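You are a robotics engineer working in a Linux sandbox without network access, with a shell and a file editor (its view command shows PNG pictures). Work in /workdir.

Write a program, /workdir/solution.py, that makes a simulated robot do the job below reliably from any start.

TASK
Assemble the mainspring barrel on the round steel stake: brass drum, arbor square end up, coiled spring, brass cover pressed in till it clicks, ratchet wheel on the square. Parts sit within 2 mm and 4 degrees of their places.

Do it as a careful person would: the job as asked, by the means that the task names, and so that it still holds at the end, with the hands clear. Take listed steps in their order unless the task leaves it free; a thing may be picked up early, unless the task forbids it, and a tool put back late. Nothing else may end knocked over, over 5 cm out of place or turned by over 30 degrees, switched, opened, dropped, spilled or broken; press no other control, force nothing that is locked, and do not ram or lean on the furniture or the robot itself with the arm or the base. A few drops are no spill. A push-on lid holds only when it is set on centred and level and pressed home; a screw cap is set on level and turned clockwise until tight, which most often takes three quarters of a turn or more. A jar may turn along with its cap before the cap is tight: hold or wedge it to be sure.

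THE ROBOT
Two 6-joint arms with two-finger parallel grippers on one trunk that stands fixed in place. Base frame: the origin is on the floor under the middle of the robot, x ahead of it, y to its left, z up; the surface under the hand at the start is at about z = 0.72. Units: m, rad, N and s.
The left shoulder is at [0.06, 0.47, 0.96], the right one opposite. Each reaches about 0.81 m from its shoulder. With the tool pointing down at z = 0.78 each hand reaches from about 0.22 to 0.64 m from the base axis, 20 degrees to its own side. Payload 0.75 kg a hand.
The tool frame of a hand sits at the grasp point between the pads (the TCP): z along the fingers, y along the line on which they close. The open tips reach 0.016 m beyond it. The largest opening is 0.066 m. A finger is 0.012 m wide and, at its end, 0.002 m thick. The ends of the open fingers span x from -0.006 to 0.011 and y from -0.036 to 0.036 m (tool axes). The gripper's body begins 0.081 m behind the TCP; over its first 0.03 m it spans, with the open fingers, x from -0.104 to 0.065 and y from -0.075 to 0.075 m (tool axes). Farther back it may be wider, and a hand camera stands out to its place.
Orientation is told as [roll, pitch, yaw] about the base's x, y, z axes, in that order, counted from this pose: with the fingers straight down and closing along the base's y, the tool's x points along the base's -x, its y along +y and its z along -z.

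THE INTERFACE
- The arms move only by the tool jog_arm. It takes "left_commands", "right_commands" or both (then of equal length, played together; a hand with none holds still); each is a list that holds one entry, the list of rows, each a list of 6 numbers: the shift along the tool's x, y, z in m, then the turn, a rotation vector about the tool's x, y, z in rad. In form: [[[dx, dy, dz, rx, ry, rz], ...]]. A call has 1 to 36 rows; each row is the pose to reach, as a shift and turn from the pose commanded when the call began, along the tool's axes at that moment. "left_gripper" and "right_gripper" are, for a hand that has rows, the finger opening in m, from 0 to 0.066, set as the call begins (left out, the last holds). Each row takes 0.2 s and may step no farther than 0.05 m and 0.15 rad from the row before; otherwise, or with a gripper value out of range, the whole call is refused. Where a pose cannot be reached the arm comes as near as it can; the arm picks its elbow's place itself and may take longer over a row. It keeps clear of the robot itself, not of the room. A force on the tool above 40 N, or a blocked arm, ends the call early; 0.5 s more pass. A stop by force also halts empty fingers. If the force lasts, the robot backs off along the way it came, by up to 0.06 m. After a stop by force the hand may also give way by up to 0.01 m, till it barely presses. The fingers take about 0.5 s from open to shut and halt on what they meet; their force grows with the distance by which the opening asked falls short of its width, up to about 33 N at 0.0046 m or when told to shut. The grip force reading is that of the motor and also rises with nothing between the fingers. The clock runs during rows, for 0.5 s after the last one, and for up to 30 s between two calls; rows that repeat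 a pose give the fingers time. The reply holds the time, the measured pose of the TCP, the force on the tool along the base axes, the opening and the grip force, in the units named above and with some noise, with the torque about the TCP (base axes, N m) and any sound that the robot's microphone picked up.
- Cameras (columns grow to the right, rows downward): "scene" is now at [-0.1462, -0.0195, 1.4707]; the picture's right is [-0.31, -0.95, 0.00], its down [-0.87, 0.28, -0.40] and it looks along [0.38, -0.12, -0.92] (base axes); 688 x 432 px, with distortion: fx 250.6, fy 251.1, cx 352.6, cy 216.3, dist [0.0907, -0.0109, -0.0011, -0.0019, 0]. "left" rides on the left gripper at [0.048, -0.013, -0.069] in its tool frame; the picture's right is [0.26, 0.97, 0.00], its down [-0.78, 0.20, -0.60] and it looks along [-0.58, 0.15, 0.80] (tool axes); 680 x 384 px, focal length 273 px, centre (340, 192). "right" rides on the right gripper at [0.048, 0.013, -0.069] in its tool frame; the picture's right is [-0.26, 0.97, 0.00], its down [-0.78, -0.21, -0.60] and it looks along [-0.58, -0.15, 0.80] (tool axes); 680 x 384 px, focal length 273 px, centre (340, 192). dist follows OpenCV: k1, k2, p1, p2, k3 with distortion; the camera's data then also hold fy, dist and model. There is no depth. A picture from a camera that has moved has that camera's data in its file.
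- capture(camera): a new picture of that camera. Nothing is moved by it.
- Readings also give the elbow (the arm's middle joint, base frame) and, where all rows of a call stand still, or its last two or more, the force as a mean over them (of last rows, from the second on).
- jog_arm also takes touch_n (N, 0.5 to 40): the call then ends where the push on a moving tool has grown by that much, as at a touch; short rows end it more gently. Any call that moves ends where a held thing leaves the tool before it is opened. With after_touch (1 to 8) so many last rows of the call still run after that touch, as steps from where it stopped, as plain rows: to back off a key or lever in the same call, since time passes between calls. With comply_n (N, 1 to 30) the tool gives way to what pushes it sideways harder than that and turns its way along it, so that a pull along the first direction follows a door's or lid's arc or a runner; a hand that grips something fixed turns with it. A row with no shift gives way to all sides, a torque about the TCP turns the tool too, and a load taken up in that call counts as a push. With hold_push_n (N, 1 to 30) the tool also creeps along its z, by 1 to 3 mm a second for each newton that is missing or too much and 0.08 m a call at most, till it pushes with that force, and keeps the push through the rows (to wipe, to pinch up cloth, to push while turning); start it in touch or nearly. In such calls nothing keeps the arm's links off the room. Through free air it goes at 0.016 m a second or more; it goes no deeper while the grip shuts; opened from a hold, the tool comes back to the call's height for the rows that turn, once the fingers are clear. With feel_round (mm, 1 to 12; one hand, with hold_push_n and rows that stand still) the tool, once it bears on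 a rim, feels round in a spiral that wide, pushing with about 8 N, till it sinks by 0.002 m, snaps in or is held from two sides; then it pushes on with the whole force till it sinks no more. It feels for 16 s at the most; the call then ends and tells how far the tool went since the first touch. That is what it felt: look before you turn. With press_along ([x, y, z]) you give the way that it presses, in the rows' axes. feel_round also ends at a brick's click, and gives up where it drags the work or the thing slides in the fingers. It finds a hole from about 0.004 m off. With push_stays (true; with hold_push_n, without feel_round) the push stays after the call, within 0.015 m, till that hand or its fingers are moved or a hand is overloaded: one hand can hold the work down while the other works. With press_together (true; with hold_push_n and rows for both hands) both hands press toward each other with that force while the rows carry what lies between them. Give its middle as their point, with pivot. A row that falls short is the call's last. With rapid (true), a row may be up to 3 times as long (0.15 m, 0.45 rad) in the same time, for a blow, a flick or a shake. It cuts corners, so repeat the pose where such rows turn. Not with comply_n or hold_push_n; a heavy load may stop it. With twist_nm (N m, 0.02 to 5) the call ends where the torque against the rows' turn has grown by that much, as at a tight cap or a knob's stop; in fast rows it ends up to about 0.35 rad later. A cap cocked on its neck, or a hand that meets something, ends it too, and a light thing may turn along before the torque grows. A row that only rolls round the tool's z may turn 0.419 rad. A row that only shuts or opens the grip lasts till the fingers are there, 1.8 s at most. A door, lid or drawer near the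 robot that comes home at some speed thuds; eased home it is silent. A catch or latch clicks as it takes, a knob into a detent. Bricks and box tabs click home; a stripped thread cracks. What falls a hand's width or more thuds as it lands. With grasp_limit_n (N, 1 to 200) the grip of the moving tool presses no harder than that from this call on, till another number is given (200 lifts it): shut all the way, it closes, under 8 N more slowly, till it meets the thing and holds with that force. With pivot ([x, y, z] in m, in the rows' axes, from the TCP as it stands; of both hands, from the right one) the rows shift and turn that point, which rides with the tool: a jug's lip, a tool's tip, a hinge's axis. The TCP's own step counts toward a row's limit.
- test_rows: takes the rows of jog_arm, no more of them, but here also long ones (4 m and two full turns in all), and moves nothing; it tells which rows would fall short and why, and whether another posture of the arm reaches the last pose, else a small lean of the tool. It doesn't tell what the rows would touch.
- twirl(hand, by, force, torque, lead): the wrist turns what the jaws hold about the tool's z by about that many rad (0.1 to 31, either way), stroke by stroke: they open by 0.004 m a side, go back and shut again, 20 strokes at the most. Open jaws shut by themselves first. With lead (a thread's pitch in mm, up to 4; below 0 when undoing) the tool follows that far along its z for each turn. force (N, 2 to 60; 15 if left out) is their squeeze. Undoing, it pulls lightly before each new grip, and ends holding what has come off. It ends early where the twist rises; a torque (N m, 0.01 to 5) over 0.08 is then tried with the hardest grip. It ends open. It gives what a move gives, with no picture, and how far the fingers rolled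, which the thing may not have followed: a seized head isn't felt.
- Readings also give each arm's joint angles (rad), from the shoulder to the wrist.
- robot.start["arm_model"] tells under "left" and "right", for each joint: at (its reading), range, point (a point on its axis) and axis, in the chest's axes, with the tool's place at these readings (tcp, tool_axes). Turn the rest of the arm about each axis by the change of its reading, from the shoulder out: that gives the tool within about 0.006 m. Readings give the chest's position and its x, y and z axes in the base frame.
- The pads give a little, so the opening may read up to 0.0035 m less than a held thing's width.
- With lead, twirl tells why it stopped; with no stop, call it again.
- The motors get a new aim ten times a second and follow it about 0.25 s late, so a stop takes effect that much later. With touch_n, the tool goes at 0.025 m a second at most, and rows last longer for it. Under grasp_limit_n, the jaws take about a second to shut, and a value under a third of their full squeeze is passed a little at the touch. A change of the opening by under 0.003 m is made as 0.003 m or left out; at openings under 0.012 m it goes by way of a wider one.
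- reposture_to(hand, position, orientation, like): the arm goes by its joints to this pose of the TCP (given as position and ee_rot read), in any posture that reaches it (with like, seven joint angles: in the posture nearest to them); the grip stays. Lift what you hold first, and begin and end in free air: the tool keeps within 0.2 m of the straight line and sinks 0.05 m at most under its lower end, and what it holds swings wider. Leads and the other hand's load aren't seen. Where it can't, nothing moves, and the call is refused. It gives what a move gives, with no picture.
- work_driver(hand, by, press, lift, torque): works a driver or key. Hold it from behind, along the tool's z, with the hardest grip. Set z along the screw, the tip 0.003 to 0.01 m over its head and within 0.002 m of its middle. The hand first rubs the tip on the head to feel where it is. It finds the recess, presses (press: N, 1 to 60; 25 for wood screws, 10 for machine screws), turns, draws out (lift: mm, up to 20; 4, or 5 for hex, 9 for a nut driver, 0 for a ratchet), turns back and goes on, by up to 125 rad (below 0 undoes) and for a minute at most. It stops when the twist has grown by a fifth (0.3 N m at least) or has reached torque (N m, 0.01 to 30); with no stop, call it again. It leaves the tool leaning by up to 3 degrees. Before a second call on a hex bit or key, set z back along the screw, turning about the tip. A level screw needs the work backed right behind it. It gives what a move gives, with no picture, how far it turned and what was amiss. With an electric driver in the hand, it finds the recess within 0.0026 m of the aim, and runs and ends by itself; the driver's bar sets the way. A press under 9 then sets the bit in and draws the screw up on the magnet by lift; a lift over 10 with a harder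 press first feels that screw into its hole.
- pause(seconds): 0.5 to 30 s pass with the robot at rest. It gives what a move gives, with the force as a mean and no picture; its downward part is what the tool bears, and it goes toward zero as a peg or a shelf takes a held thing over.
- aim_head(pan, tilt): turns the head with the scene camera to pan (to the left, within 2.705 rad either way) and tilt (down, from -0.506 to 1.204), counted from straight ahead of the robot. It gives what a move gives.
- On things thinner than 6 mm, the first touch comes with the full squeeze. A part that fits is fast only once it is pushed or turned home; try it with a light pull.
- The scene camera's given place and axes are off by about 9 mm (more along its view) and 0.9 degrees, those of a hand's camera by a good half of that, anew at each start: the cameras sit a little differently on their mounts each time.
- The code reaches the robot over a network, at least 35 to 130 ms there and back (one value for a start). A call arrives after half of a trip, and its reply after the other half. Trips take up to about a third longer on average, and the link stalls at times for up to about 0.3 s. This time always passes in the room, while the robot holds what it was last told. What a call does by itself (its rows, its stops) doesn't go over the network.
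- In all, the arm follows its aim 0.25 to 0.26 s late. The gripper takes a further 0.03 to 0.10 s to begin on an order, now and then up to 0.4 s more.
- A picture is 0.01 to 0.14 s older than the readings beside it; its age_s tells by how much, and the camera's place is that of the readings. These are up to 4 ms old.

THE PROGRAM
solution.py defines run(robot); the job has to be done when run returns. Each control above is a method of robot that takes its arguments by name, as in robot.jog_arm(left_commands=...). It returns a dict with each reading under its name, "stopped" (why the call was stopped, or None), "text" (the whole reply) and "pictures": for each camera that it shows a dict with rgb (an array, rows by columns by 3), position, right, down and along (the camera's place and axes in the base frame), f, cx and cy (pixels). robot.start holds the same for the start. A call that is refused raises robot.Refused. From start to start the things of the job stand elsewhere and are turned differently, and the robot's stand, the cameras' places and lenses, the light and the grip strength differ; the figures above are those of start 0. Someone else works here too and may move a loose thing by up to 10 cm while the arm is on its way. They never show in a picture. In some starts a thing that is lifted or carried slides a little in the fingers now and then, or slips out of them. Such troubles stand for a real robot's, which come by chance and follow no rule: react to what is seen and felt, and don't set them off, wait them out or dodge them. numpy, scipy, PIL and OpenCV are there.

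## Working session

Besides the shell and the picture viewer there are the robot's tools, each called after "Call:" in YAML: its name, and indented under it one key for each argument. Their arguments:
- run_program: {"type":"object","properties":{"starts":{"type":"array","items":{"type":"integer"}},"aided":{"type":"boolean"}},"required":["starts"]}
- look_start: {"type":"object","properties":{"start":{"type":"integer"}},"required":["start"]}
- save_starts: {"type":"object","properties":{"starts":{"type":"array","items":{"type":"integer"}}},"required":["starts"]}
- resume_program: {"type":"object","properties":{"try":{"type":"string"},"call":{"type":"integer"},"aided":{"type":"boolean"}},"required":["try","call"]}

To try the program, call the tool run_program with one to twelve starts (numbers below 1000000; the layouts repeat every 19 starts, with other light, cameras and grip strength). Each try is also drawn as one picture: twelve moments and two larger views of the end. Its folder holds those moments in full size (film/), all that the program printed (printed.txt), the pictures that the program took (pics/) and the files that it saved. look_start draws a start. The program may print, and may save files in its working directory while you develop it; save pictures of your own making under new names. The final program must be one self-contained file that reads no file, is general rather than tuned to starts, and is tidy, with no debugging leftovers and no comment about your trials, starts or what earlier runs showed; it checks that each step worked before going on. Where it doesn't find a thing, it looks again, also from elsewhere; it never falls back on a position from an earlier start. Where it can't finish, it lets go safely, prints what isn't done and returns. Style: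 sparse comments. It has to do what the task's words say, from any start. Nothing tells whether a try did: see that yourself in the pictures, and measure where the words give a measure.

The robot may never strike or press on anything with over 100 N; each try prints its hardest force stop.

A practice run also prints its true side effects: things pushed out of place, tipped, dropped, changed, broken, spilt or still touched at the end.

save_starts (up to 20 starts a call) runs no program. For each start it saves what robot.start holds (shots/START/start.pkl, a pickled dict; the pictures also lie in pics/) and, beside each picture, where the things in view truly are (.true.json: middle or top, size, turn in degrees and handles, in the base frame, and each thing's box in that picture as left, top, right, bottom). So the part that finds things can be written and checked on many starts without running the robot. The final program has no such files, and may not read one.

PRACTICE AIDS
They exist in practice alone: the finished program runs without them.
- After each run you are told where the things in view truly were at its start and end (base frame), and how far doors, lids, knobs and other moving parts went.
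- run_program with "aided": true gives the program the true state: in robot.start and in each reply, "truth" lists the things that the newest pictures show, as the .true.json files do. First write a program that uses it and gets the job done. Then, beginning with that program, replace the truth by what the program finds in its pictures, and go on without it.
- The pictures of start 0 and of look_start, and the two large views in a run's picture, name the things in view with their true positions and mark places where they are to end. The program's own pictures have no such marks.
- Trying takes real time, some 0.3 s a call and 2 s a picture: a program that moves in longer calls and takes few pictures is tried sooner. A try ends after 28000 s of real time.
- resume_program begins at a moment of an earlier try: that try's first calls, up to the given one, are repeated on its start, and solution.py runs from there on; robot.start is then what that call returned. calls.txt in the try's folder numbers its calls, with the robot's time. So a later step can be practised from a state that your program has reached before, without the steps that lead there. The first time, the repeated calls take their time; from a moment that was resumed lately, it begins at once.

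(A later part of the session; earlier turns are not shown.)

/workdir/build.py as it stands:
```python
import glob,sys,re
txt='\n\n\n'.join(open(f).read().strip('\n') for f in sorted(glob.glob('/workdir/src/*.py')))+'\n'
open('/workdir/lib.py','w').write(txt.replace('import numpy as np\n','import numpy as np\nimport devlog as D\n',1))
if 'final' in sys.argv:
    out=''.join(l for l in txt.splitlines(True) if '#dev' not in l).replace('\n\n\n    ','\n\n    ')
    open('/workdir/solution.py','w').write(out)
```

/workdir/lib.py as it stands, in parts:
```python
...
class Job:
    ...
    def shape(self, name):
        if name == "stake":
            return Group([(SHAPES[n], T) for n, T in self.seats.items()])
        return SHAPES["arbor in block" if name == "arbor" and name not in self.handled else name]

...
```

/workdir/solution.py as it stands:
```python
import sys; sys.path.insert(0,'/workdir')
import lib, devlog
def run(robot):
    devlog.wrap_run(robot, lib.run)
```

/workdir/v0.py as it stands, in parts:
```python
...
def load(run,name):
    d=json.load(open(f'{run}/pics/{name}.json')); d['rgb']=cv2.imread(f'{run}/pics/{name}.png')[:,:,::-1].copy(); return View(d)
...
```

```bash
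cd /workdir; cat src/c_kin.py src/d_arm.py
```

```text
# Arms and hands

class Chain:
    """Kinematics of one arm from the robot's own model."""

    JOINTS = [0, 1, 3, 4, 5, 6]

    def __init__(self, start, side):
        model = start["arm_model"][side]
        chest = pose(proper(np.array(start["chest axes"]).T), 1000 * np.array(start["chest position"]))
        self.at = np.array(model["at"])[self.JOINTS]
        self.range = np.array(model["range"])[self.JOINTS]
        self.point = apply(chest, 1000 * np.array(model["point"])[self.JOINTS])
        self.axis = unit(np.array(model["axis"])[self.JOINTS]) @ chest[:3, :3].T
        self.tool = chest @ pose(proper(np.array(model["tool_axes"]).T), 1000 * np.array(model["tcp"]))
        self.shoulder, elbow, wrist = self.point[[1, 2, 4]]
        self.links = np.linalg.norm(elbow - self.shoulder), np.linalg.norm(wrist - elbow)
        self.wrist_in_tool = apply(inv(self.tool), wrist)

    def forward(self, q):
        """The tool's pose and its Jacobian."""
        R, t, axes, points = np.eye(3), np.zeros(3), [], []
        for a, p, d in zip(self.axis, self.point, q - self.at):
            axes.append(R @ a)
            points.append(R @ p + t)
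            M = rot(a * d)
            R, t = R @ M, R @ (p - M @ p) + t
        T = pose(R, t) @ self.tool
        axes = np.array(axes)
        return T, np.vstack([np.cross(axes, T[:3, 3] - points).T, axes.T])

    def polish(self, T, q):
        q = np.array(q, float)
        for _ in range(8):
            now, J = self.forward(q)
            e = np.r_[T[:3, 3] - now[:3, 3], 200 * rotvec(T[:3, :3] @ now[:3, :3].T)]
            if np.abs(e).max() < 1e-3:
                break
            J[3:] *= 200
            q += np.clip(np.linalg.solve(J.T @ J + 0.01 * np.eye(6), J.T @ e), -0.2, 0.2)
        return q

    def inverse(self, T):
        """Joints for a pose, elbow up and wrist bent down; None where there are none."""
        def turn(axis, a, b):
            a, b = a - axis * (a @ axis), b - axis * (b @ axis)
            return np.arctan2(np.cross(a, b) @ axis, a @ b)

        (upper, fore), ax = self.links, self.axis
        want = apply(T, self.wrist_in_tool) - self.shoulder
        span = np.linalg.norm(want)
        if not 120 < span < upper + fore - 1:
            return None
        elbow, wrist = self.point[2] - self.shoulder, self.point[4] - self.shoulder
        bend = np.arccos((span ** 2 - upper ** 2 - fore ** 2) / (2 * upper * fore))
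        now = turn(ax[2], elbow, wrist - elbow)
        d2 = np.sign(now) * bend - now
        d0 = turn(ax[0], wrist, want)
        d1 = turn(ax[1], elbow + rot(ax[2] * d2) @ (wrist - elbow), rot(-ax[0] * d0) @ want)
        M = (rot(ax[0] * d0) @ rot(ax[1] * d1) @ rot(ax[2] * d2)).T @ T[:3, :3] @ self.tool[:3, :3].T
        now = turn(ax[4], ax[3], ax[5])
        d4 = np.sign(now) * angle_between(ax[3], M @ ax[5]) - now
        d3 = turn(ax[3], rot(ax[4] * d4) @ ax[5], M @ ax[5])
        d5 = turn(ax[5], ax[4], (rot(ax[3] * d3) @ rot(ax[4] * d4)).T @ M @ ax[4])
        q = self.polish(T, wrap(self.at + [d0, d1, d2, d3, d4, d5]))
        return q if self.allows(q, 0.03) else None

    def allows(self, q, margin):
        return np.all((q > self.range[:, 0] + margin) & (q < self.range[:, 1] - margin))
TIPS = pose(TOOL_DOWN, (2.2, 0, 16))
# Friction keeps each joint this far from its aim: while its angle grows, and while it shrinks.
LAGS = 0.001 * np.array([[-1.5, 4, 1, -4, -2, -4], [1.5, 40, 13, 1, 3, 3]])
JOINT_STIFFNESS = 1000 * np.array([150, 265, 227, 20, 37, 10])


class Arm:
    """One arm, steered by its joints. Its frame lies between the finger tips: z up the hand, x from the camera."""

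    def __init__(self, robot, side):
        self.robot, self.side = robot, side
        self.chain = Chain(robot.start, side)
        self.sag = np.eye(4)
        self.astray, self.snapped = True, False
        self.learned = np.zeros((2, 6))
        self.read(robot.start)
        self.aim, self.sags = self.q.copy(), [(self.q, self.sag)]

    def read(self, reply):
        self.tool = pose(from_rpy(reply[self.side + "_ee_rot"]), 1000 * np.array(reply[self.side + "_position"]))
        self.q = self.chain.polish(self.tool, np.array(reply[self.side + "_joint angles"])[Chain.JOINTS])
        self.width = 1000 * reply[self.side + "_gripper_width"]
        self.force = np.linalg.norm(reply[self.side + "_contact_force"])
        self.reply = reply  #dev

    @property
    def frame(self):
        return self.tool @ TIPS @ self.sag

    def tool_for(self, frame):
        return frame @ inv(TIPS @ self.sag)

    def joints_for(self, frame):
        return self.chain.inverse(self.tool_for(frame))

    def lags(self, q):
        reach = apart(apply(self.chain.forward(q)[0], self.chain.wrist_in_tool), self.chain.shoulder)
        return LAGS + self.learned + np.outer([2e-5, 6.8e-5], np.eye(6)[1]) * (reach - 450)

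    def rows(self, aims):
        back = inv(self.chain.forward(self.aim)[0])
        rows, turn = [], np.zeros(3)
        for q in aims:
            step = back @ self.chain.forward(q)[0]
            w = rotvec(step[:3, :3])
            turn = w if np.linalg.norm(w - turn) < np.pi else w - 2 * np.pi * unit(w)
            rows.append(np.r_[step[:3, 3] / 1000, turn].tolist())
        return {self.side + "_commands": [rows]}

    def send(self, aims, grip=None, **options):
        if grip is not None:
            options[self.side + "_gripper"] = float(np.clip(grip, 0, 66)) / 1000
        short = []
        for a, b in zip([self.aim, *aims], aims):
            S = inv(self.chain.forward(a)[0]) @ self.chain.forward(b)[0]
            count = 1 + int(max(np.linalg.norm(S[:3, 3]) / 42, np.linalg.norm(rotvec(S[:3, :3])) / 0.13))
            short += list(np.linspace(a, b, count + 1)[1:])
        for i in range(0, len(short), 36):
            before = self.q, self.aim  #dev
            reply = self.robot.jog_arm(**self.rows(short[i:i + 36]), **options)
            self.read(reply)
            self.aim = short[i:i + 36][-1]
            D.MOVES.append((self.side, len(self.robot.log), *before, np.array(short[i:i + 36]), self.q))  #dev
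            self.snapped |= "snap" in reply["text"] or "click" in reply["text"]
            if D.extra(reply): D.log("TOLD", D.extra(reply))  #dev
            if reply["stopped"] or "out of reach" in reply["text"]:
                self.aim, self.astray = self.q, True
                raise Trouble(f"the {self.side} arm stopped short: {reply['stopped'] or 'out of reach'}")

    def resync(self):
        """Where the commanded pose is not known, rises a little to one that is."""
        inward = unit((self.chain.shoulder - self.tool[:3, 3]) * [1, 1, 0])
        for T in (shifted(self.tool, 15 * UP + back * inward) for back in (0, 15, 40)):
            if self.astray:
                with contextlib.suppress(self.robot.Refused):
                    self.read(self.robot.reposture_to(
                        hand=self.side, position=(T[:3, 3] / 1000).tolist(), orientation=to_rpy(T[:3, :3])))
                    self.aim, self.astray = self.chain.polish(T, self.q), False

    def set_grip(self, width, rows=4):
        self.send([self.aim] * rows, width)

    def relax(self):
        self.send([self.q - self.lags(self.q).mean(0)] * 2)

    def line(self, frame, step):
        """Joints along the straight way to a pose, as far as the arm reaches."""
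        start, goal = self.tool @ TIPS, self.tool_for(frame) @ TIPS
        shift, turn = goal[:3, 3] - start[:3, 3], rotvec(goal[:3, :3] @ start[:3, :3].T)
        count = int(np.ceil(max(np.linalg.norm(shift) / step, np.linalg.norm(turn) / 0.06, 0.1)))
        path = [self.q]
        for s in np.arange(1, count + 1) / count:
            tool = pose(rot(turn * s) @ start[:3, :3], start[:3, 3] + shift * s) @ inv(TIPS)
            q = self.chain.polish(tool, path[-1])
            if np.linalg.norm((self.chain.forward(q)[0] - tool)[:3, 3]) > 1 or not self.chain.allows(q, 0.005):
                D.log("LINE CUT", s, q)  #dev
                break
            path.append(q)
        return path[1:] or path

    def follow(self, path, grip=None, learn=True):
        """Takes the joints along a path, aiming ahead of each by what its friction holds back."""
        anchor, aim, aims = self.q, self.aim, []
        way, run = np.zeros(6), np.zeros(6)
        for q in path:
            moves = np.abs(q - anchor) > [0.0004, 0.002, 0.001, 0.0015, 0.0015, 0.005]
            way = np.where(moves, np.sign(q - anchor), way)
            run = run * (run * way > 0) + moves * (q - anchor)
            anchor = np.where(moves, q, anchor)
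            aim = np.where(way == 0, aim, q - np.where(way > 0, *self.lags(q)))
            aims.append(aim)
        self.send(aims + [aim], grip)
        if learn:
            self.learned += 0.25 * np.array([run > 0.015, run < -0.015]) * np.clip(self.q - path[-1], -0.006, 0.006)

    def glide(self, frame, step=12.0, grip=None):
        self.follow(self.line(frame, step), grip)

    def levers(self, point):
        """How a point of the hand moves and turns with each joint."""
        T, J = self.chain.forward(self.q)
        return np.vstack([J[:3] + np.cross(J[3:].T, apply(self.frame, point) - T[:3, 3]).T, J[3:]])

    def lean_on(self, force, point):
        """The change of aim that adds this force at a point of the hand."""
        return self.levers(point)[:3].T @ force / JOINT_STIFFNESS

    def sink(self, frame, point=(0, 0, 0), give=5.5):
        """Takes a point of the hand down to its place in a pose, the elbow still. Tells whether it got there."""
        goal, now = apply(frame, point), apply(self.frame, point)
        z, stalls = now[2], 0
        while now[2] > goal[2] + 1.2 and stalls < 3:
            z = max(goal[2], min(z, now[2]) - 3.6, now[2] - give)
            miss = np.r_[goal[:2] - now[:2], z - now[2], 40 * rotvec(frame[:3, :3] @ self.frame[:3, :3].T)]
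            levers = self.levers(point) * np.outer([1, 1, 1, 40, 40, 40], [1, 1, 0, 1, 1, 1])
            step = np.linalg.lstsq(levers, miss, rcond=None)[0]
            step[1] = max(step[1], 0.0025)
            self.follow([self.q + step * s for s in (0.33, 0.67, 1)], learn=False)
            before, now = now, apply(self.frame, point)
            stalls = stalls + 1 if before[2] - now[2] < 0.7 else 0
            D.log("  sink", now - goal, "lag", 1000 * (self.q - self.aim))  #dev
        return stalls < 3

    def sidestep(self, goal, point):
        """The steps of two joints that bring a point of the hand over a place."""
        J, step = self.levers(point)[:2], np.zeros(6)
        pair = [0, max((3, 4), key=lambda j: abs(np.linalg.det(J[:, [0, j]])))]
        step[pair] = np.linalg.solve(J[:, pair], (goal - apply(self.frame, point))[:2])
        return step

    def trim(self, floor, point, within):
        """Brings a point of the hand straight over a place by the readings."""
        push = np.zeros(6)
        for _ in range(6):
            now, J = apply(self.frame, point), self.levers(point)[:3]
            D.log("  trim", now - floor, "lag", 1000 * (self.q - self.aim))  #dev
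            step = self.sidestep(floor, point)
            if now[2] + J[2] @ step < floor[2]:
                step[1] = (floor[2] + 2 - now[2] - J[2] @ step) / J[2, 1]
            elif apart(floor, now) < within:
                return
            step *= np.abs(step) * np.linalg.norm(J, axis=0) > 0.5 * within
            push *= np.sign(push) == np.sign(step)
            before, lag = self.q, np.where(step > 0, *self.lags(self.q))
            self.send([np.where(step == 0, self.aim, self.q + step + push - lag)] * 2)
            stuck = (self.q - before) * np.sign(step) < 0.4 * np.abs(step)
            push = stuck * (push + np.sign(step) * [0.001, 0.004, 0, 0.002, 0.0025, 0])
        D.log("  trim end", apply(self.frame, point) - floor)  #dev

    def stir(self, goal, point, force):
        """Bears down lightly and wobbles a point of the hand about a place."""
        lags = self.lags(self.q)
        middle = self.q + self.sidestep(goal, point) - lags.mean(0)
        middle[1] = self.q[1] - lags[0, 1] + self.lean_on(-4 * UP, point)[1]
        sizes = [min(force, 0.4 * i, 0.6 * (34 - i)) for i in range(35)]
        pushes = [rot(UP * 0.6 * i)[0] * size for i, size in enumerate(sizes)]
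        self.send([middle + self.lean_on(push, point) * [1, 0, 0, 1, 1, 0] for push in pushes])

    def reaches(self, frames):
        aims = [self.joints_for(frame) for frame in frames]
        if any(q is None for q in aims):
            return False
        aims = [*np.linspace(self.aim, aims[0], 7)[1:], *aims[1:]]
        return "fall short" not in self.robot.test_rows(**self.rows(aims))["text"]

    def travel(self, frame, grip=None):
        """Swings to a pose by the joints, over the way's lower end."""
        goal = self.joints_for(frame)
        if goal is not None:
            self.sag = best((-np.linalg.norm(q - goal), sag) for q, sag in self.sags[::-1])[1]
            goal = self.joints_for(frame)
        if goal is None:
            raise Trouble("a pose is out of reach")
        floor = min(self.frame[2, 3], frame[2, 3])
        arch = min(15, 0.15 * apart(self.frame[:3, 3], frame[:3, 3]))
        path, last = [], self.tool
        fine = int(np.abs(goal - self.q).max() / 0.015) + 2
        for i in range(1, fine + 1):
            q = self.q + (goal - self.q) * i / fine
            T = self.chain.forward(q)[0]
            T = shifted(T, UP * max(0.0, floor + arch * min(1, 4 * i / fine, 4 - 4 * i / fine) - (T @ TIPS)[2, 3]))
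            gentle = min(1.0, 0.4 + 0.3 * len(path), 0.3 + 0.06 * (fine - i))
            if i == fine or np.linalg.norm(T[:3, 3] - last[:3, 3]) > 18 * gentle \
                    or np.linalg.norm(rotvec(T[:3, :3].T @ last[:3, :3])) > 0.085 * gentle:
                path.append(self.chain.polish(T, q))
                last = T
        self.follow(path, grip)
```

```bash
cd /workdir; python3 build.py final; python3 -c "import solution" && echo ok; python3 tmp/unused.py; grep -nE "\bD\.|#dev|truth|open\(|pickle" solution.py; awk 'length>120{print FILENAME": "FNR}' solution.py; wc -l solution.py; cp solution.py tmp/final_b.py; python3 -m pyflakes solution.py 2>&1 | head
```

```text
ok
triple blank []
1613 solution.py
python3.13: No module named pyflakes
```

Call:
run_program:
  starts: [220,221,222,223,224,225,226,227,228,229,230,231]

```text
start 220: the program ran to its end; ended at 516 s after 338 calls; force stops 0; side effects: none; picture: runs/058_start220/film.png
truly, at the start (base frame, m): toothed barrel drum middle [0.412, -0.155, 0.731], turned -86.0 degrees; barrel arbor middle [0.439, 0.205, 0.758], turned -63.0 degrees; coiled mainspring middle [0.533, -0.224, 0.727], turned -110.0 degrees; ratchet wheel middle [0.427, 0.081, 0.726], turned -169.0 degrees; barrel cover middle [0.333, 0.057, 0.725], turned 35.0 degrees; arbor block middle [0.439, 0.205, 0.731], turned -63.0 degrees; round steel stake middle [0.47, 0.0, 0.735], turned -90.0 degrees; solder reel middle [0.595, 0.105, 0.732], turned 90.0 degrees; steel parts tray middle [0.61, 0.225, 0.729], turned 92.0 degrees; socket switch middle [0.628, -0.016, 0.751], turned to -12.0 degrees (shut -12.0, open 12.0)
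truly, at the end (base frame, m): toothed barrel drum middle [0.471, -0.001, 0.757], turned 170.0 degrees; barrel arbor middle [0.471, -0.001, 0.766], turned -104.0 degrees; ratchet wheel middle [0.471, -0.001, 0.783], turned 166.0 degrees; barrel cover middle [0.471, -0.001, 0.772], turned -13.0 degrees; tub lid middle [0.588, -0.725, 0.756], turned 90.0 degrees; black screw tub middle [0.588, -0.725, 0.739], turned 90.0 degrees; arbor block middle [0.441, 0.204, 0.731], turned -63.0 degrees
truly, parts that move: socket switch turns from -12 (shut) to 12 (open) degrees: -12 at the start, -12 to -12 on the way, -12 at the end; lighter button slides from 0 (shut) to 4 (open) mm: -0 at the start, -0 to -0 on the way, -0 at the end; meter dial turns from 0 (shut) to -100 (open) degrees: -0 at the start, -0 to -0 on the way, -0 at the end
Trying again, because the drum was not found within reach.
Trying again, because the right arm stopped short: stopped in row 8 (right hand): the held thing left the tool; the commanded pose is now the measured one.
The barrel is assembled.

start 221: the program ran to its end; ended at 450 s after 301 calls; force stops 0; side effects: none; picture: runs/058_start221/film.png
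truly, at the start (base frame, m): toothed barrel drum middle [0.353, 0.185, 0.731], turned 99.0 degrees; barrel arbor middle [0.459, 0.233, 0.758], turned -112.0 degrees; coiled mainspring middle [0.34, -0.21, 0.727], turned -140.0 degrees; ratchet wheel middle [0.377, -0.052, 0.726], turned -147.0 degrees; barrel cover middle [0.523, -0.121, 0.725], turned -101.0 degrees; arbor block middle [0.459, 0.233, 0.731], turned -112.0 degrees; round steel stake middle [0.47, 0.05, 0.735], turned -90.0 degrees; solder reel middle [0.595, 0.155, 0.732], turned 90.0 degrees; socket switch middle [0.628, 0.035, 0.751], turned to -12.0 degrees (shut -12.0, open 12.0); steel parts tray middle [0.61, 0.275, 0.729], turned 92.0 degrees
truly, at the end (base frame, m): toothed barrel drum middle [0.472, 0.048, 0.757], turned 52.0 degrees; barrel arbor middle [0.471, 0.048, 0.766], turned -154.0 degrees; ratchet wheel middle [0.471, 0.048, 0.783], turned -154.0 degrees; barrel cover middle [0.472, 0.048, 0.772], turned -138.0 degrees; tub lid middle [0.588, -0.675, 0.756], turned 90.0 degrees; black screw tub middle [0.588, -0.675, 0.739], turned 90.0 degrees; arbor block middle [0.458, 0.235, 0.731], turned -112.0 degrees; steel parts tray middle [0.61, 0.275, 0.729], turned 92.0 degrees
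truly, parts that move: socket switch turns from -12 (shut) to 12 (open) degrees: -12 at the start, -12 to -12 on the way, -12 at the end; meter dial turns from 0 (shut) to -100 (open) degrees: -0 at the start, -0 to -0 on the way, -0 at the end
The barrel is assembled.

start 222: the program ran to its end; ended at 489 s after 313 calls; force stops 0; side effects: none; picture: runs/058_start222/film.png
truly, at the start (base frame, m): toothed barrel drum middle [0.315, 0.049, 0.731], turned -21.0 degrees; barrel arbor middle [0.351, 0.236, 0.758], turned -69.0 degrees; coiled mainspring middle [0.427, 0.146, 0.727], turned 159.0 degrees; ratchet wheel middle [0.362, -0.138, 0.726], turned -29.0 degrees; barrel cover middle [0.467, -0.107, 0.725], turned -50.0 degrees; arbor block middle [0.351, 0.236, 0.731], turned -69.0 degrees; steel parts tray middle [0.56, 0.275, 0.729], turned 92.0 degrees; solder reel middle [0.545, 0.155, 0.732], turned 90.0 degrees; round steel stake middle [0.42, 0.05, 0.735], turned -90.0 degrees; socket switch middle [0.578, 0.034, 0.751], turned to -12.0 degrees (shut -12.0, open 12.0); soldering iron rest middle [0.67, 0.18, 0.736], turned 90.0 degrees; lighter button middle [0.687, -0.112, 0.725], slid to -0.0 (shut 0.0, open 0.004)
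truly, at the end (base frame, m): toothed barrel drum middle [0.42, 0.051, 0.757], turned -29.0 degrees; barrel arbor middle [0.42, 0.051, 0.766], turned -85.0 degrees; ratchet wheel middle [0.42, 0.051, 0.783], turned -85.0 degrees; barrel cover middle [0.42, 0.051, 0.772], turned -19.0 degrees; tub lid middle [0.538, -0.675, 0.756], turned 90.0 degrees; black screw tub middle [0.538, -0.675, 0.739], turned 90.0 degrees; arbor block middle [0.351, 0.236, 0.731], turned -69.0 degrees; steel parts tray middle [0.56, 0.275, 0.729], turned 92.0 degrees
truly, parts that move: socket switch turns from -12 (shut) to 12 (open) degrees: -12 at the start, -12 to -12 on the way, -12 at the end; lighter button slides from 0 (shut) to 4 (open) mm: -0 at the start, -0 to -0 on the way, -0 at the end; meter dial turns from 0 (shut) to -100 (open) degrees: -0 at the start, -0 to -0 on the way, -0 at the end
The barrel is assembled.

start 223: the program ran to its end; ended at 441 s after 289 calls; force stops 0; side effects: none; picture: runs/058_start223/film.png
truly, at the start (base frame, m): toothed barrel drum middle [0.422, 0.16, 0.731], turned -137.0 degrees; barrel arbor middle [0.46, 0.276, 0.758], turned -86.0 degrees; coiled mainspring middle [0.525, 0.171, 0.727], turned 34.0 degrees; ratchet wheel middle [0.48, -0.036, 0.726], turned 87.0 degrees; barrel cover middle [0.421, -0.181, 0.725], turned -55.0 degrees; arbor block middle [0.46, 0.276, 0.731], turned -86.0 degrees; round steel stake middle [0.52, 0.05, 0.735], turned -90.0 degrees; solder reel middle [0.645, 0.155, 0.732], turned 90.0 degrees
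truly, at the end (base frame, m): toothed barrel drum middle [0.52, 0.05, 0.757], turned -176.0 degrees; barrel arbor middle [0.52, 0.05, 0.766], turned -132.0 degrees; ratchet wheel middle [0.52, 0.049, 0.783], turned 48.0 degrees; barrel cover middle [0.52, 0.05, 0.772], turned 69.0 degrees; arbor block middle [0.461, 0.275, 0.731], turned -86.0 degrees; tub lid middle [0.638, -0.675, 0.756], turned 90.0 degrees; black screw tub middle [0.638, -0.675, 0.739], turned 90.0 degrees
truly, parts that move: socket switch turns from -12 (shut) to 12 (open) degrees: -12 at the start, -12 to -12 on the way, -12 at the end
Trying again, because the cover was not found within reach.
The barrel is assembled.

start 224: the program ran to its end; ended at 344 s after 244 calls; force stops 0; side effects: none; picture: runs/058_start224/film.png
truly, at the start (base frame, m): toothed barrel drum middle [0.366, 0.196, 0.731], turned -54.0 degrees; barrel arbor middle [0.415, 0.303, 0.758], turned -100.0 degrees; coiled mainspring middle [0.403, -0.098, 0.727], turned 24.0 degrees; ratchet wheel middle [0.39, 0.111, 0.726], turned -80.0 degrees; barrel cover middle [0.497, 0.188, 0.725], turned 116.0 degrees; arbor block middle [0.415, 0.303, 0.731], turned -100.0 degrees; round steel stake middle [0.47, 0.05, 0.735], turned -90.0 degrees; steel parts tray middle [0.61, 0.275, 0.729], turned 92.0 degrees; solder reel middle [0.595, 0.155, 0.732], turned 90.0 degrees; socket switch middle [0.628, 0.034, 0.751], turned to -12.0 degrees (shut -12.0, open 12.0)
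truly, at the end (base frame, m): toothed barrel drum middle [0.47, 0.049, 0.757], turned -90.0 degrees; barrel arbor middle [0.47, 0.049, 0.766], turned -154.0 degrees; ratchet wheel middle [0.47, 0.049, 0.783], turned -154.0 degrees; barrel cover middle [0.47, 0.049, 0.772], turned 117.0 degrees; tub lid middle [0.588, -0.675, 0.756], turned 90.0 degrees; arbor block middle [0.415, 0.304, 0.731], turned -100.0 degrees; black screw tub middle [0.588, -0.675, 0.739], turned 90.0 degrees; steel parts tray middle [0.61, 0.275, 0.729], turned 92.0 degrees
truly, parts that move: socket switch turns from -12 (shut) to 12 (open) degrees: -12 at the start, -12 to -12 on the way, -12 at the end
The barrel is assembled.

start 225: the program ran to its end; ended at 414 s after 286 calls; force stops 0; side effects: none; picture: runs/058_start225/film.png
truly, at the start (base frame, m): toothed barrel drum middle [0.447, 0.207, 0.731], turned -78.0 degrees; barrel arbor middle [0.345, 0.265, 0.758], turned -108.0 degrees; coiled mainspring middle [0.283, 0.043, 0.727], turned 12.0 degrees; ratchet wheel middle [0.384, -0.061, 0.726], turned -52.0 degrees; barrel cover middle [0.329, 0.142, 0.725], turned 80.0 degrees; arbor block middle [0.345, 0.265, 0.731], turned -108.0 degrees; steel parts tray middle [0.56, 0.325, 0.729], turned 92.0 degrees; round steel stake middle [0.42, 0.1, 0.735], turned -90.0 degrees; solder reel middle [0.545, 0.205, 0.732], turned 90.0 degrees; socket switch middle [0.578, 0.084, 0.751], turned to -12.0 degrees (shut -12.0, open 12.0); soldering iron rest middle [0.67, 0.23, 0.736], turned 90.0 degrees; lighter button middle [0.687, -0.062, 0.725], slid to -0.0 (shut 0.0, open 0.004)
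truly, at the end (base frame, m): toothed barrel drum middle [0.42, 0.099, 0.757], turned -101.0 degrees; barrel arbor middle [0.42, 0.1, 0.766], turned -122.0 degrees; ratchet wheel middle [0.42, 0.099, 0.783], turned -32.0 degrees; barrel cover middle [0.42, 0.099, 0.772], turned 77.0 degrees; tub lid middle [0.538, -0.625, 0.756], turned 90.0 degrees; black screw tub middle [0.538, -0.625, 0.739], turned 90.0 degrees; steel parts tray middle [0.56, 0.325, 0.729], turned 92.0 degrees; arbor block middle [0.346, 0.265, 0.731], turned -108.0 degrees; solder reel middle [0.545, 0.205, 0.732], turned 90.0 degrees; stacked circuit board middle [0.721, -0.68, 0.746], turned 90.0 degrees
truly, parts that move: socket switch turns from -12 (shut) to 12 (open) degrees: -12 at the start, -12 to -12 on the way, -12 at the end; lighter button slides from 0 (shut) to 4 (open) mm: -0 at the start, -0 to -0 on the way, -0 at the end
Trying again, because the ratchet was not found within reach.
The barrel is assembled.

start 226: the program ran to its end; ended at 429 s after 287 calls; force stops 0; side effects: none; picture: runs/058_start226/film.png
truly, at the start (base frame, m): toothed barrel drum middle [0.423, 0.205, 0.731], turned 18.0 degrees; barrel arbor middle [0.408, 0.296, 0.758], turned -89.0 degrees; coiled mainspring middle [0.412, -0.024, 0.727], turned 17.0 degrees; ratchet wheel middle [0.543, -0.096, 0.726], turned 55.0 degrees; barrel cover middle [0.303, 0.149, 0.725], turned 29.0 degrees; arbor block middle [0.408, 0.296, 0.731], turned -89.0 degrees; round steel stake middle [0.47, 0.1, 0.735], turned -90.0 degrees; solder reel middle [0.595, 0.205, 0.732], turned 90.0 degrees; socket switch middle [0.628, 0.084, 0.751], turned to -12.0 degrees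 (shut -12.0, open 12.0); steel parts tray middle [0.61, 0.325, 0.729], turned 92.0 degrees
truly, at the end (base frame, m): toothed barrel drum middle [0.47, 0.1, 0.757], turned 51.0 degrees; barrel arbor middle [0.47, 0.1, 0.766], turned -118.0 degrees; ratchet wheel middle [0.47, 0.099, 0.783], turned 62.0 degrees; barrel cover middle [0.47, 0.1, 0.772], turned 19.0 degrees; tub lid middle [0.588, -0.625, 0.756], turned 90.0 degrees; black screw tub middle [0.588, -0.625, 0.739], turned 90.0 degrees; arbor block middle [0.408, 0.295, 0.731], turned -89.0 degrees; steel parts tray middle [0.61, 0.325, 0.729], turned 92.0 degrees
truly, parts that move: socket switch turns from -12 (shut) to 12 (open) degrees: -12 at the start, -12 to -12 on the way, -12 at the end; meter dial turns from 0 (shut) to -100 (open) degrees: -0 at the start, -0 to -0 on the way, -0 at the end
Trying again, because the drum was not found within reach.
The barrel is assembled.

start 227: the program ran to its end; ended at 532 s after 338 calls; force stops 0; side effects: none; picture: runs/058_start227/film.png
truly, at the start (base frame, m): toothed barrel drum middle [0.407, 0.121, 0.731], turned 157.0 degrees; barrel arbor middle [0.4, 0.258, 0.758], turned -110.0 degrees; coiled mainspring middle [0.531, -0.096, 0.727], turned 10.0 degrees; ratchet wheel middle [0.536, 0.194, 0.726], turned 108.0 degrees; barrel cover middle [0.428, -0.092, 0.725], turned -124.0 degrees; arbor block middle [0.4, 0.258, 0.731], turned -110.0 degrees; round steel stake middle [0.52, 0.1, 0.735], turned -90.0 degrees; solder reel middle [0.645, 0.205, 0.732], turned 90.0 degrees; steel parts tray middle [0.66, 0.325, 0.729], turned 92.0 degrees; socket switch middle [0.678, 0.085, 0.751], turned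 to -12.0 degrees (shut -12.0, open 12.0)
truly, at the end (base frame, m): toothed barrel drum middle [0.521, 0.099, 0.757], turned 132.0 degrees; barrel arbor middle [0.521, 0.099, 0.766], turned -163.0 degrees; ratchet wheel middle [0.521, 0.099, 0.783], turned 107.0 degrees; barrel cover middle [0.521, 0.099, 0.772], turned -108.0 degrees; tub lid middle [0.638, -0.625, 0.756], turned 90.0 degrees; black screw tub middle [0.638, -0.625, 0.739], turned 90.0 degrees; arbor block middle [0.402, 0.256, 0.731], turned -110.0 degrees; steel parts tray middle [0.66, 0.325, 0.729], turned 92.0 degrees
truly, parts that move: socket switch turns from -12 (shut) to 12 (open) degrees: -12 at the start, -12 to -12 on the way, -12 at the end; lighter button slides from 0 (shut) to 4 (open) mm: -0 at the start, -0 to -0 on the way, -0 at the end
Trying again, because the cover has slid to the very tips of the fingers.
The barrel is assembled.

start 228: the program ran to its end; ended at 518 s after 370 calls; force stops 0; side effects: none; picture: runs/058_start228/film.png
truly, at the start (base frame, m): toothed barrel drum middle [0.315, 0.176, 0.731], turned 76.0 degrees; barrel arbor middle [0.405, 0.201, 0.758], turned -85.0 degrees; coiled mainspring middle [0.44, 0.11, 0.727], turned 66.0 degrees; ratchet wheel middle [0.32, -0.096, 0.726], turned 10.0 degrees; barrel cover middle [0.33, -0.326, 0.725], turned 128.0 degrees; arbor block middle [0.405, 0.201, 0.731], turned -85.0 degrees; round steel stake middle [0.42, 0.0, 0.735], turned -90.0 degrees; solder reel middle [0.545, 0.105, 0.732], turned 90.0 degrees; steel parts tray middle [0.56, 0.225, 0.729], turned 92.0 degrees; socket switch middle [0.578, -0.015, 0.751], turned to -12.0 degrees (shut -12.0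, open 12.0); soldering iron rest middle [0.67, 0.13, 0.736], turned 90.0 degrees
truly, at the end (base frame, m): toothed barrel drum middle [0.42, 0.0, 0.757], turned 44.0 degrees; barrel arbor middle [0.419, 0.0, 0.766], turned -169.0 degrees; ratchet wheel middle [0.419, 0.0, 0.783], turned 10.0 degrees; barrel cover middle [0.42, 0.0, 0.772], turned -116.0 degrees; tub lid middle [0.538, -0.725, 0.756], turned 90.0 degrees; black screw tub middle [0.538, -0.725, 0.739], turned 90.0 degrees; arbor block middle [0.405, 0.201, 0.731], turned -85.0 degrees; steel parts tray middle [0.56, 0.225, 0.729], turned 92.0 degrees
truly, parts that move: socket switch turns from -12 (shut) to 12 (open) degrees: -12 at the start, -12 to -12 on the way, -12 at the end; lighter button slides from 0 (shut) to 4 (open) mm: -0 at the start, -0 to -0 on the way, -0 at the end
Trying again, because the arbor has slid to the very tips of the fingers.
Trying again, because the left arm stopped short: stopped in row 8 (left hand): the held thing left the tool; the commanded pose is now the measured one.
The barrel is assembled.

start 229: the program ran to its end; ended at 573 s after 364 calls; force stops 0; side effects: none; picture: runs/058_start229/film.png
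truly, at the start (base frame, m): toothed barrel drum middle [0.397, 0.131, 0.731], turned 168.0 degrees; barrel arbor middle [0.456, 0.241, 0.758], turned -87.0 degrees; coiled mainspring middle [0.334, -0.146, 0.727], turned -38.0 degrees; ratchet wheel middle [0.33, -0.043, 0.726], turned -90.0 degrees; barrel cover middle [0.494, -0.094, 0.725], turned 62.0 degrees; round steel stake middle [0.42, 0.0, 0.735], turned -90.0 degrees; arbor block middle [0.456, 0.241, 0.731], turned -87.0 degrees; solder reel middle [0.545, 0.105, 0.732], turned 90.0 degrees; socket switch middle [0.578, -0.016, 0.751], turned to -12.0 degrees (shut -12.0, open 12.0); steel parts tray middle [0.56, 0.225, 0.729], turned 92.0 degrees
truly, at the end (base frame, m): toothed barrel drum middle [0.42, 0.0, 0.757], turned 128.0 degrees; barrel arbor middle [0.421, 0.0, 0.766], turned -139.0 degrees; ratchet wheel middle [0.421, 0.0, 0.783], turned -138.0 degrees; barrel cover middle [0.42, 0.0, 0.772], turned 86.0 degrees; tub lid middle [0.538, -0.725, 0.756], turned 90.0 degrees; black screw tub middle [0.538, -0.725, 0.739], turned 90.0 degrees; arbor block middle [0.457, 0.241, 0.731], turned -87.0 degrees; steel parts tray middle [0.56, 0.225, 0.729], turned 92.0 degrees
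truly, parts that move: socket switch turns from -12 (shut) to 12 (open) degrees: -12 at the start, -12 to -12 on the way, -12 at the end; meter dial turns from 0 (shut) to -100 (open) degrees: -0 at the start, -0 to -0 on the way, -0 at the end
Trying again, because the cover was not found within reach.
Trying again, because the left arm stopped short: out of reach.
Trying again, because the left arm stopped short: out of reach.
The barrel is assembled.

start 230: the program ran to its end; ended at 421 s after 275 calls; force stops 0; side effects: none; picture: runs/058_start230/film.png
truly, at the start (base frame, m): toothed barrel drum middle [0.417, 0.325, 0.731], turned 115.0 degrees; barrel arbor middle [0.598, 0.337, 0.758], turned -66.0 degrees; coiled mainspring middle [0.432, -0.082, 0.727], turned 81.0 degrees; ratchet wheel middle [0.451, 0.052, 0.726], turned 59.0 degrees; barrel cover middle [0.526, -0.146, 0.725], turned 64.0 degrees; round steel stake middle [0.57, 0.1, 0.735], turned -90.0 degrees; arbor block middle [0.598, 0.337, 0.731], turned -66.0 degrees; solder reel middle [0.695, 0.205, 0.732], turned 90.0 degrees
truly, at the end (base frame, m): toothed barrel drum middle [0.571, 0.099, 0.757], turned 47.0 degrees; barrel arbor middle [0.571, 0.099, 0.766], turned -106.0 degrees; ratchet wheel middle [0.57, 0.099, 0.783], turned 74.0 degrees; barrel cover middle [0.571, 0.099, 0.772], turned 80.0 degrees; arbor block middle [0.597, 0.337, 0.731], turned -66.0 degrees; tub lid middle [0.688, -0.625, 0.756], turned 90.0 degrees; black screw tub middle [0.688, -0.625, 0.739], turned 90.0 degrees
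truly, parts that move: socket switch turns from -12 (shut) to 12 (open) degrees: -12 at the start, -12 to -12 on the way, -12 at the end
The barrel is assembled.

start 231: the program ran to its end; ended at 458 s after 304 calls; force stops 0; side effects: none; picture: runs/058_start231/film.png
truly, at the start (base frame, m): toothed barrel drum middle [0.292, 0.165, 0.731], turned 74.0 degrees; barrel arbor middle [0.341, 0.284, 0.758], turned -65.0 degrees; coiled mainspring middle [0.337, -0.02, 0.727], turned 67.0 degrees; ratchet wheel middle [0.455, -0.07, 0.726], turned 89.0 degrees; barrel cover middle [0.461, -0.194, 0.725], turned 161.0 degrees; arbor block middle [0.341, 0.284, 0.731], turned -65.0 degrees; round steel stake middle [0.42, 0.1, 0.735], turned -90.0 degrees; solder reel middle [0.545, 0.205, 0.732], turned 90.0 degrees; socket switch middle [0.578, 0.084, 0.751], turned to -12.0 degrees (shut -12.0, open 12.0); steel parts tray middle [0.56, 0.325, 0.729], turned 92.0 degrees; lighter button middle [0.687, -0.062, 0.725], slid to -0.0 (shut 0.0, open 0.004); movement cover middle [0.706, -0.257, 0.722], turned 19.0 degrees; orange lighter middle [0.723, -0.064, 0.725], turned -174.0 degrees; large plain gear middle [0.739, -0.202, 0.721], turned 90.0 degrees; soldering iron rest middle [0.67, 0.23, 0.736], turned 90.0 degrees
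truly, at the end (base frame, m): toothed barrel drum middle [0.419, 0.1, 0.757], turned 59.0 degrees; barrel arbor middle [0.419, 0.1, 0.766], turned -87.0 degrees; ratchet wheel middle [0.419, 0.1, 0.783], turned 93.0 degrees; barrel cover middle [0.419, 0.1, 0.772], turned -89.0 degrees; tub lid middle [0.538, -0.625, 0.756], turned 90.0 degrees; black screw tub middle [0.538, -0.625, 0.739], turned 90.0 degrees; arbor block middle [0.341, 0.284, 0.731], turned -65.0 degrees; steel parts tray middle [0.56, 0.325, 0.729], turned 92.0 degrees; solder reel middle [0.545, 0.205, 0.732], turned 90.0 degrees
truly, parts that move: socket switch turns from -12 (shut) to 12 (open) degrees: -12 at the start, -12 to -12 on the way, -12 at the end; lighter button slides from 0 (shut) to 4 (open) mm: -0 at the start, -0 to -0 on the way, -0 at the end; red power button slides from 0 (shut) to 3 (open) mm: -0 at the start, -0 to -0 on the way, -0 at the end
The barrel is assembled.
```

```bash
cd /workdir; python3 -c "
import cv2
im=cv2.imread('runs/058_start229/film.png'); print(im.shape); s=1300/im.shape[1]; cv2.imwrite('tmp/s.png',cv2.resize(im,None,fx=s,fy=s,interpolation=cv2.INTER_AREA))"; ls runs/058_start229; grep -n "reposture\|scene\|aim_head" runs/058_start229/calls.txt; head -5 runs/058_start229/calls.txt; cat tmp/pcrop.py
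```

```text
(1000, 1280, 3)
calls.txt
film
film.png
pics
printed.txt
solution.py
1:1 0.8 s reposture_to
7:7 11.2 s reposture_to
13:13 22.2 s aim_head
228:228 380.5 s aim_head
297:297 474.9 s reposture_to
311:311 487.6 s reposture_to
314:314 492.7 s reposture_to
1 0.8 s reposture_to
2 5.9 s jog_arm
3 7.6 s jog_arm
4 7.7 s capture
5 9.8 s jog_arm
import sys,cv2,numpy as np,glob
# pcrop.py cols scale run n n n [box]
cols,sc,run=int(sys.argv[1]),float(sys.argv[2]),sys.argv[3]
box=(170,60,510,384); ims=[]
for a in sys.argv[4:]:
    if ',' in a: box=tuple(map(int,a.split(','))); continue
    f=glob.glob(f'runs/{run}/pics/{int(a):03d}_*.png')[0]
    im=cv2.imread(f)[box[1]:box[3],box[0]:box[2]]
    im=cv2.resize(im,None,fx=sc,fy=sc,interpolation=cv2.INTER_CUBIC).copy(); cv2.putText(im,a,(2,12),0,.45,(255,0,255)); ims.append(im)
H=max(i.shape[0] for i in ims); W=max(i.shape[1] for i in ims)
ims=[np.pad(i,((0,H-i.shape[0]),(0,W-i.shape[1]),(0,0))) for i in ims]+[np.zeros((H,W,3),np.uint8)]*(-len(ims)%cols)
cv2.imwrite('tmp/s.png',np.vstack([np.hstack(ims[i:i+cols]) for i in range(0,len(ims),cols)]))
```

View /workdir/tmp/s.png

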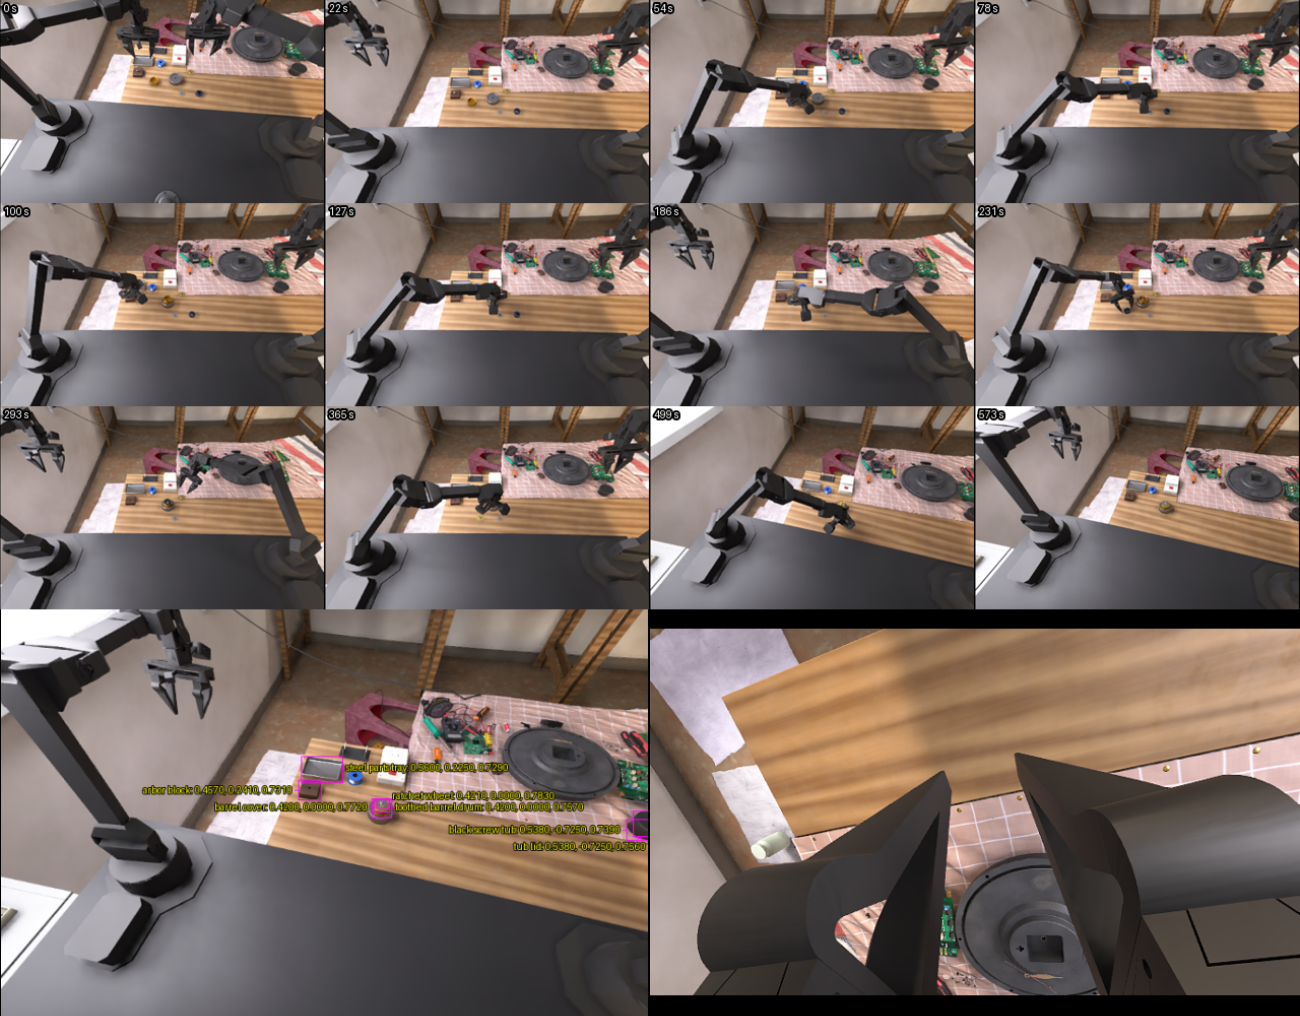

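```bash
cd /workdir; sed -n 283,335p runs/058_start229/calls.txt | tr '\n' ';'; echo; ls runs/058_start229/pics/*.png | tail -22 | xargs -n1 basename | tr '\n' ' '; for f in $(ls runs/058_start229/pics/*.json | tail -16); do python3 -c "
import json,sys; d=json.load(open('$f')); print('$f'[-13:], [round(x,3) for x in d['position']], [round(x,2) for x in d['along']])"; done; grep -l "out of reach" runs/0[3-5]*/log.txt runs/048*/printed.txt
```

```text
283 458.8 s test_rows;284 458.9 s test_rows;285 459.0 s test_rows;286 459.1 s test_rows;287 462.2 s jog_arm;288 462.3 s capture;289 464.8 s test_rows;290 465.0 s test_rows;291 465.1 s test_rows;292 467.3 s jog_arm;293 467.5 s capture;294 469.8 s jog_arm;295 472.2 s jog_arm;296 474.0 s jog_arm;297 474.9 s reposture_to;298 475.1 s test_rows;299 475.2 s test_rows;300 475.4 s test_rows;301 475.5 s test_rows;302 477.0 s jog_arm;303 477.1 s capture;304 479.5 s test_rows;305 482.0 s jog_arm;306 482.1 s capture;307 484.5 s jog_arm;308 484.6 s capture;309 485.9 s jog_arm;310 486.7 s jog_arm;311 487.6 s reposture_to;312 489.6 s jog_arm;313 491.8 s jog_arm;314 492.7 s reposture_to;315 492.9 s test_rows;316 494.1 s jog_arm;317 494.3 s capture;318 496.5 s test_rows;319 496.6 s test_rows;320 498.9 s jog_arm;321 499.0 s capture;322 501.0 s jog_arm;323 501.1 s capture;324 502.4 s jog_arm;325 503.8 s jog_arm;326 505.2 s jog_arm;327 506.6 s jog_arm;328 508.1 s jog_arm;329 509.5 s jog_arm;330 510.5 s jog_arm;331 512.6 s jog_arm;332 514.6 s jog_arm;333 517.0 s jog_arm;334 517.2 s capture;335 517.5 s test_rows;
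259_left.png 263_left.png 268_scene.png 271_left.png 274_left.png 276_left.png 288_left.png 292_left.png 295_left.png 320_left.png 330_left.png 335_left.png 349_left.png 352_left.png 354_left.png 363_left.png 368_left.png 370_left.png 381_left.png 386_left.png 388_left.png 409_left.png 288_left.json [0.399, 0.119, 0.911] [-0.03, 0.26, -0.96]
292_left.json [0.384, 0.042, 0.912] [-0.12, -0.18, -0.98]
295_left.json [0.421, 0.014, 0.898] [-0.14, -0.18, -0.97]
320_left.json [0.406, 0.029, 0.913] [-0.13, -0.2, -0.97]
330_left.json [0.328, -0.035, 0.917] [-0.22, -0.04, -0.97]
335_left.json [0.338, -0.036, 0.839] [-0.2, -0.05, -0.98]
349_left.json [0.337, -0.037, 0.924] [-0.19, -0.07, -0.98]
352_left.json [0.339, -0.041, 0.846] [-0.19, -0.07, -0.98]
354_left.json [0.338, -0.038, 0.838] [-0.2, -0.07, -0.98]
363_left.json [0.338, -0.035, 0.917] [-0.2, -0.06, -0.98]
368_left.json [0.336, -0.038, 0.836] [-0.2, -0.02, -0.98]
370_left.json [0.338, -0.036, 0.831] [-0.21, -0.03, -0.98]
381_left.json [0.341, -0.037, 0.913] [-0.21, -0.04, -0.98]
386_left.json [0.459, 0.036, 0.911] [-0.21, 0.15, -0.97]
388_left.json [0.431, -0.004, 0.898] [-0.17, 0.14, -0.98]
409_left.json [0.441, 0.015, 0.911] [-0.17, 0.14, -0.98]
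runs/038_start131/log.txt
runs/038_start134/log.txt
runs/038_start136/log.txt
runs/038_start137/log.txt
runs/045_start163/log.txt
runs/045_start165/log.txt
```

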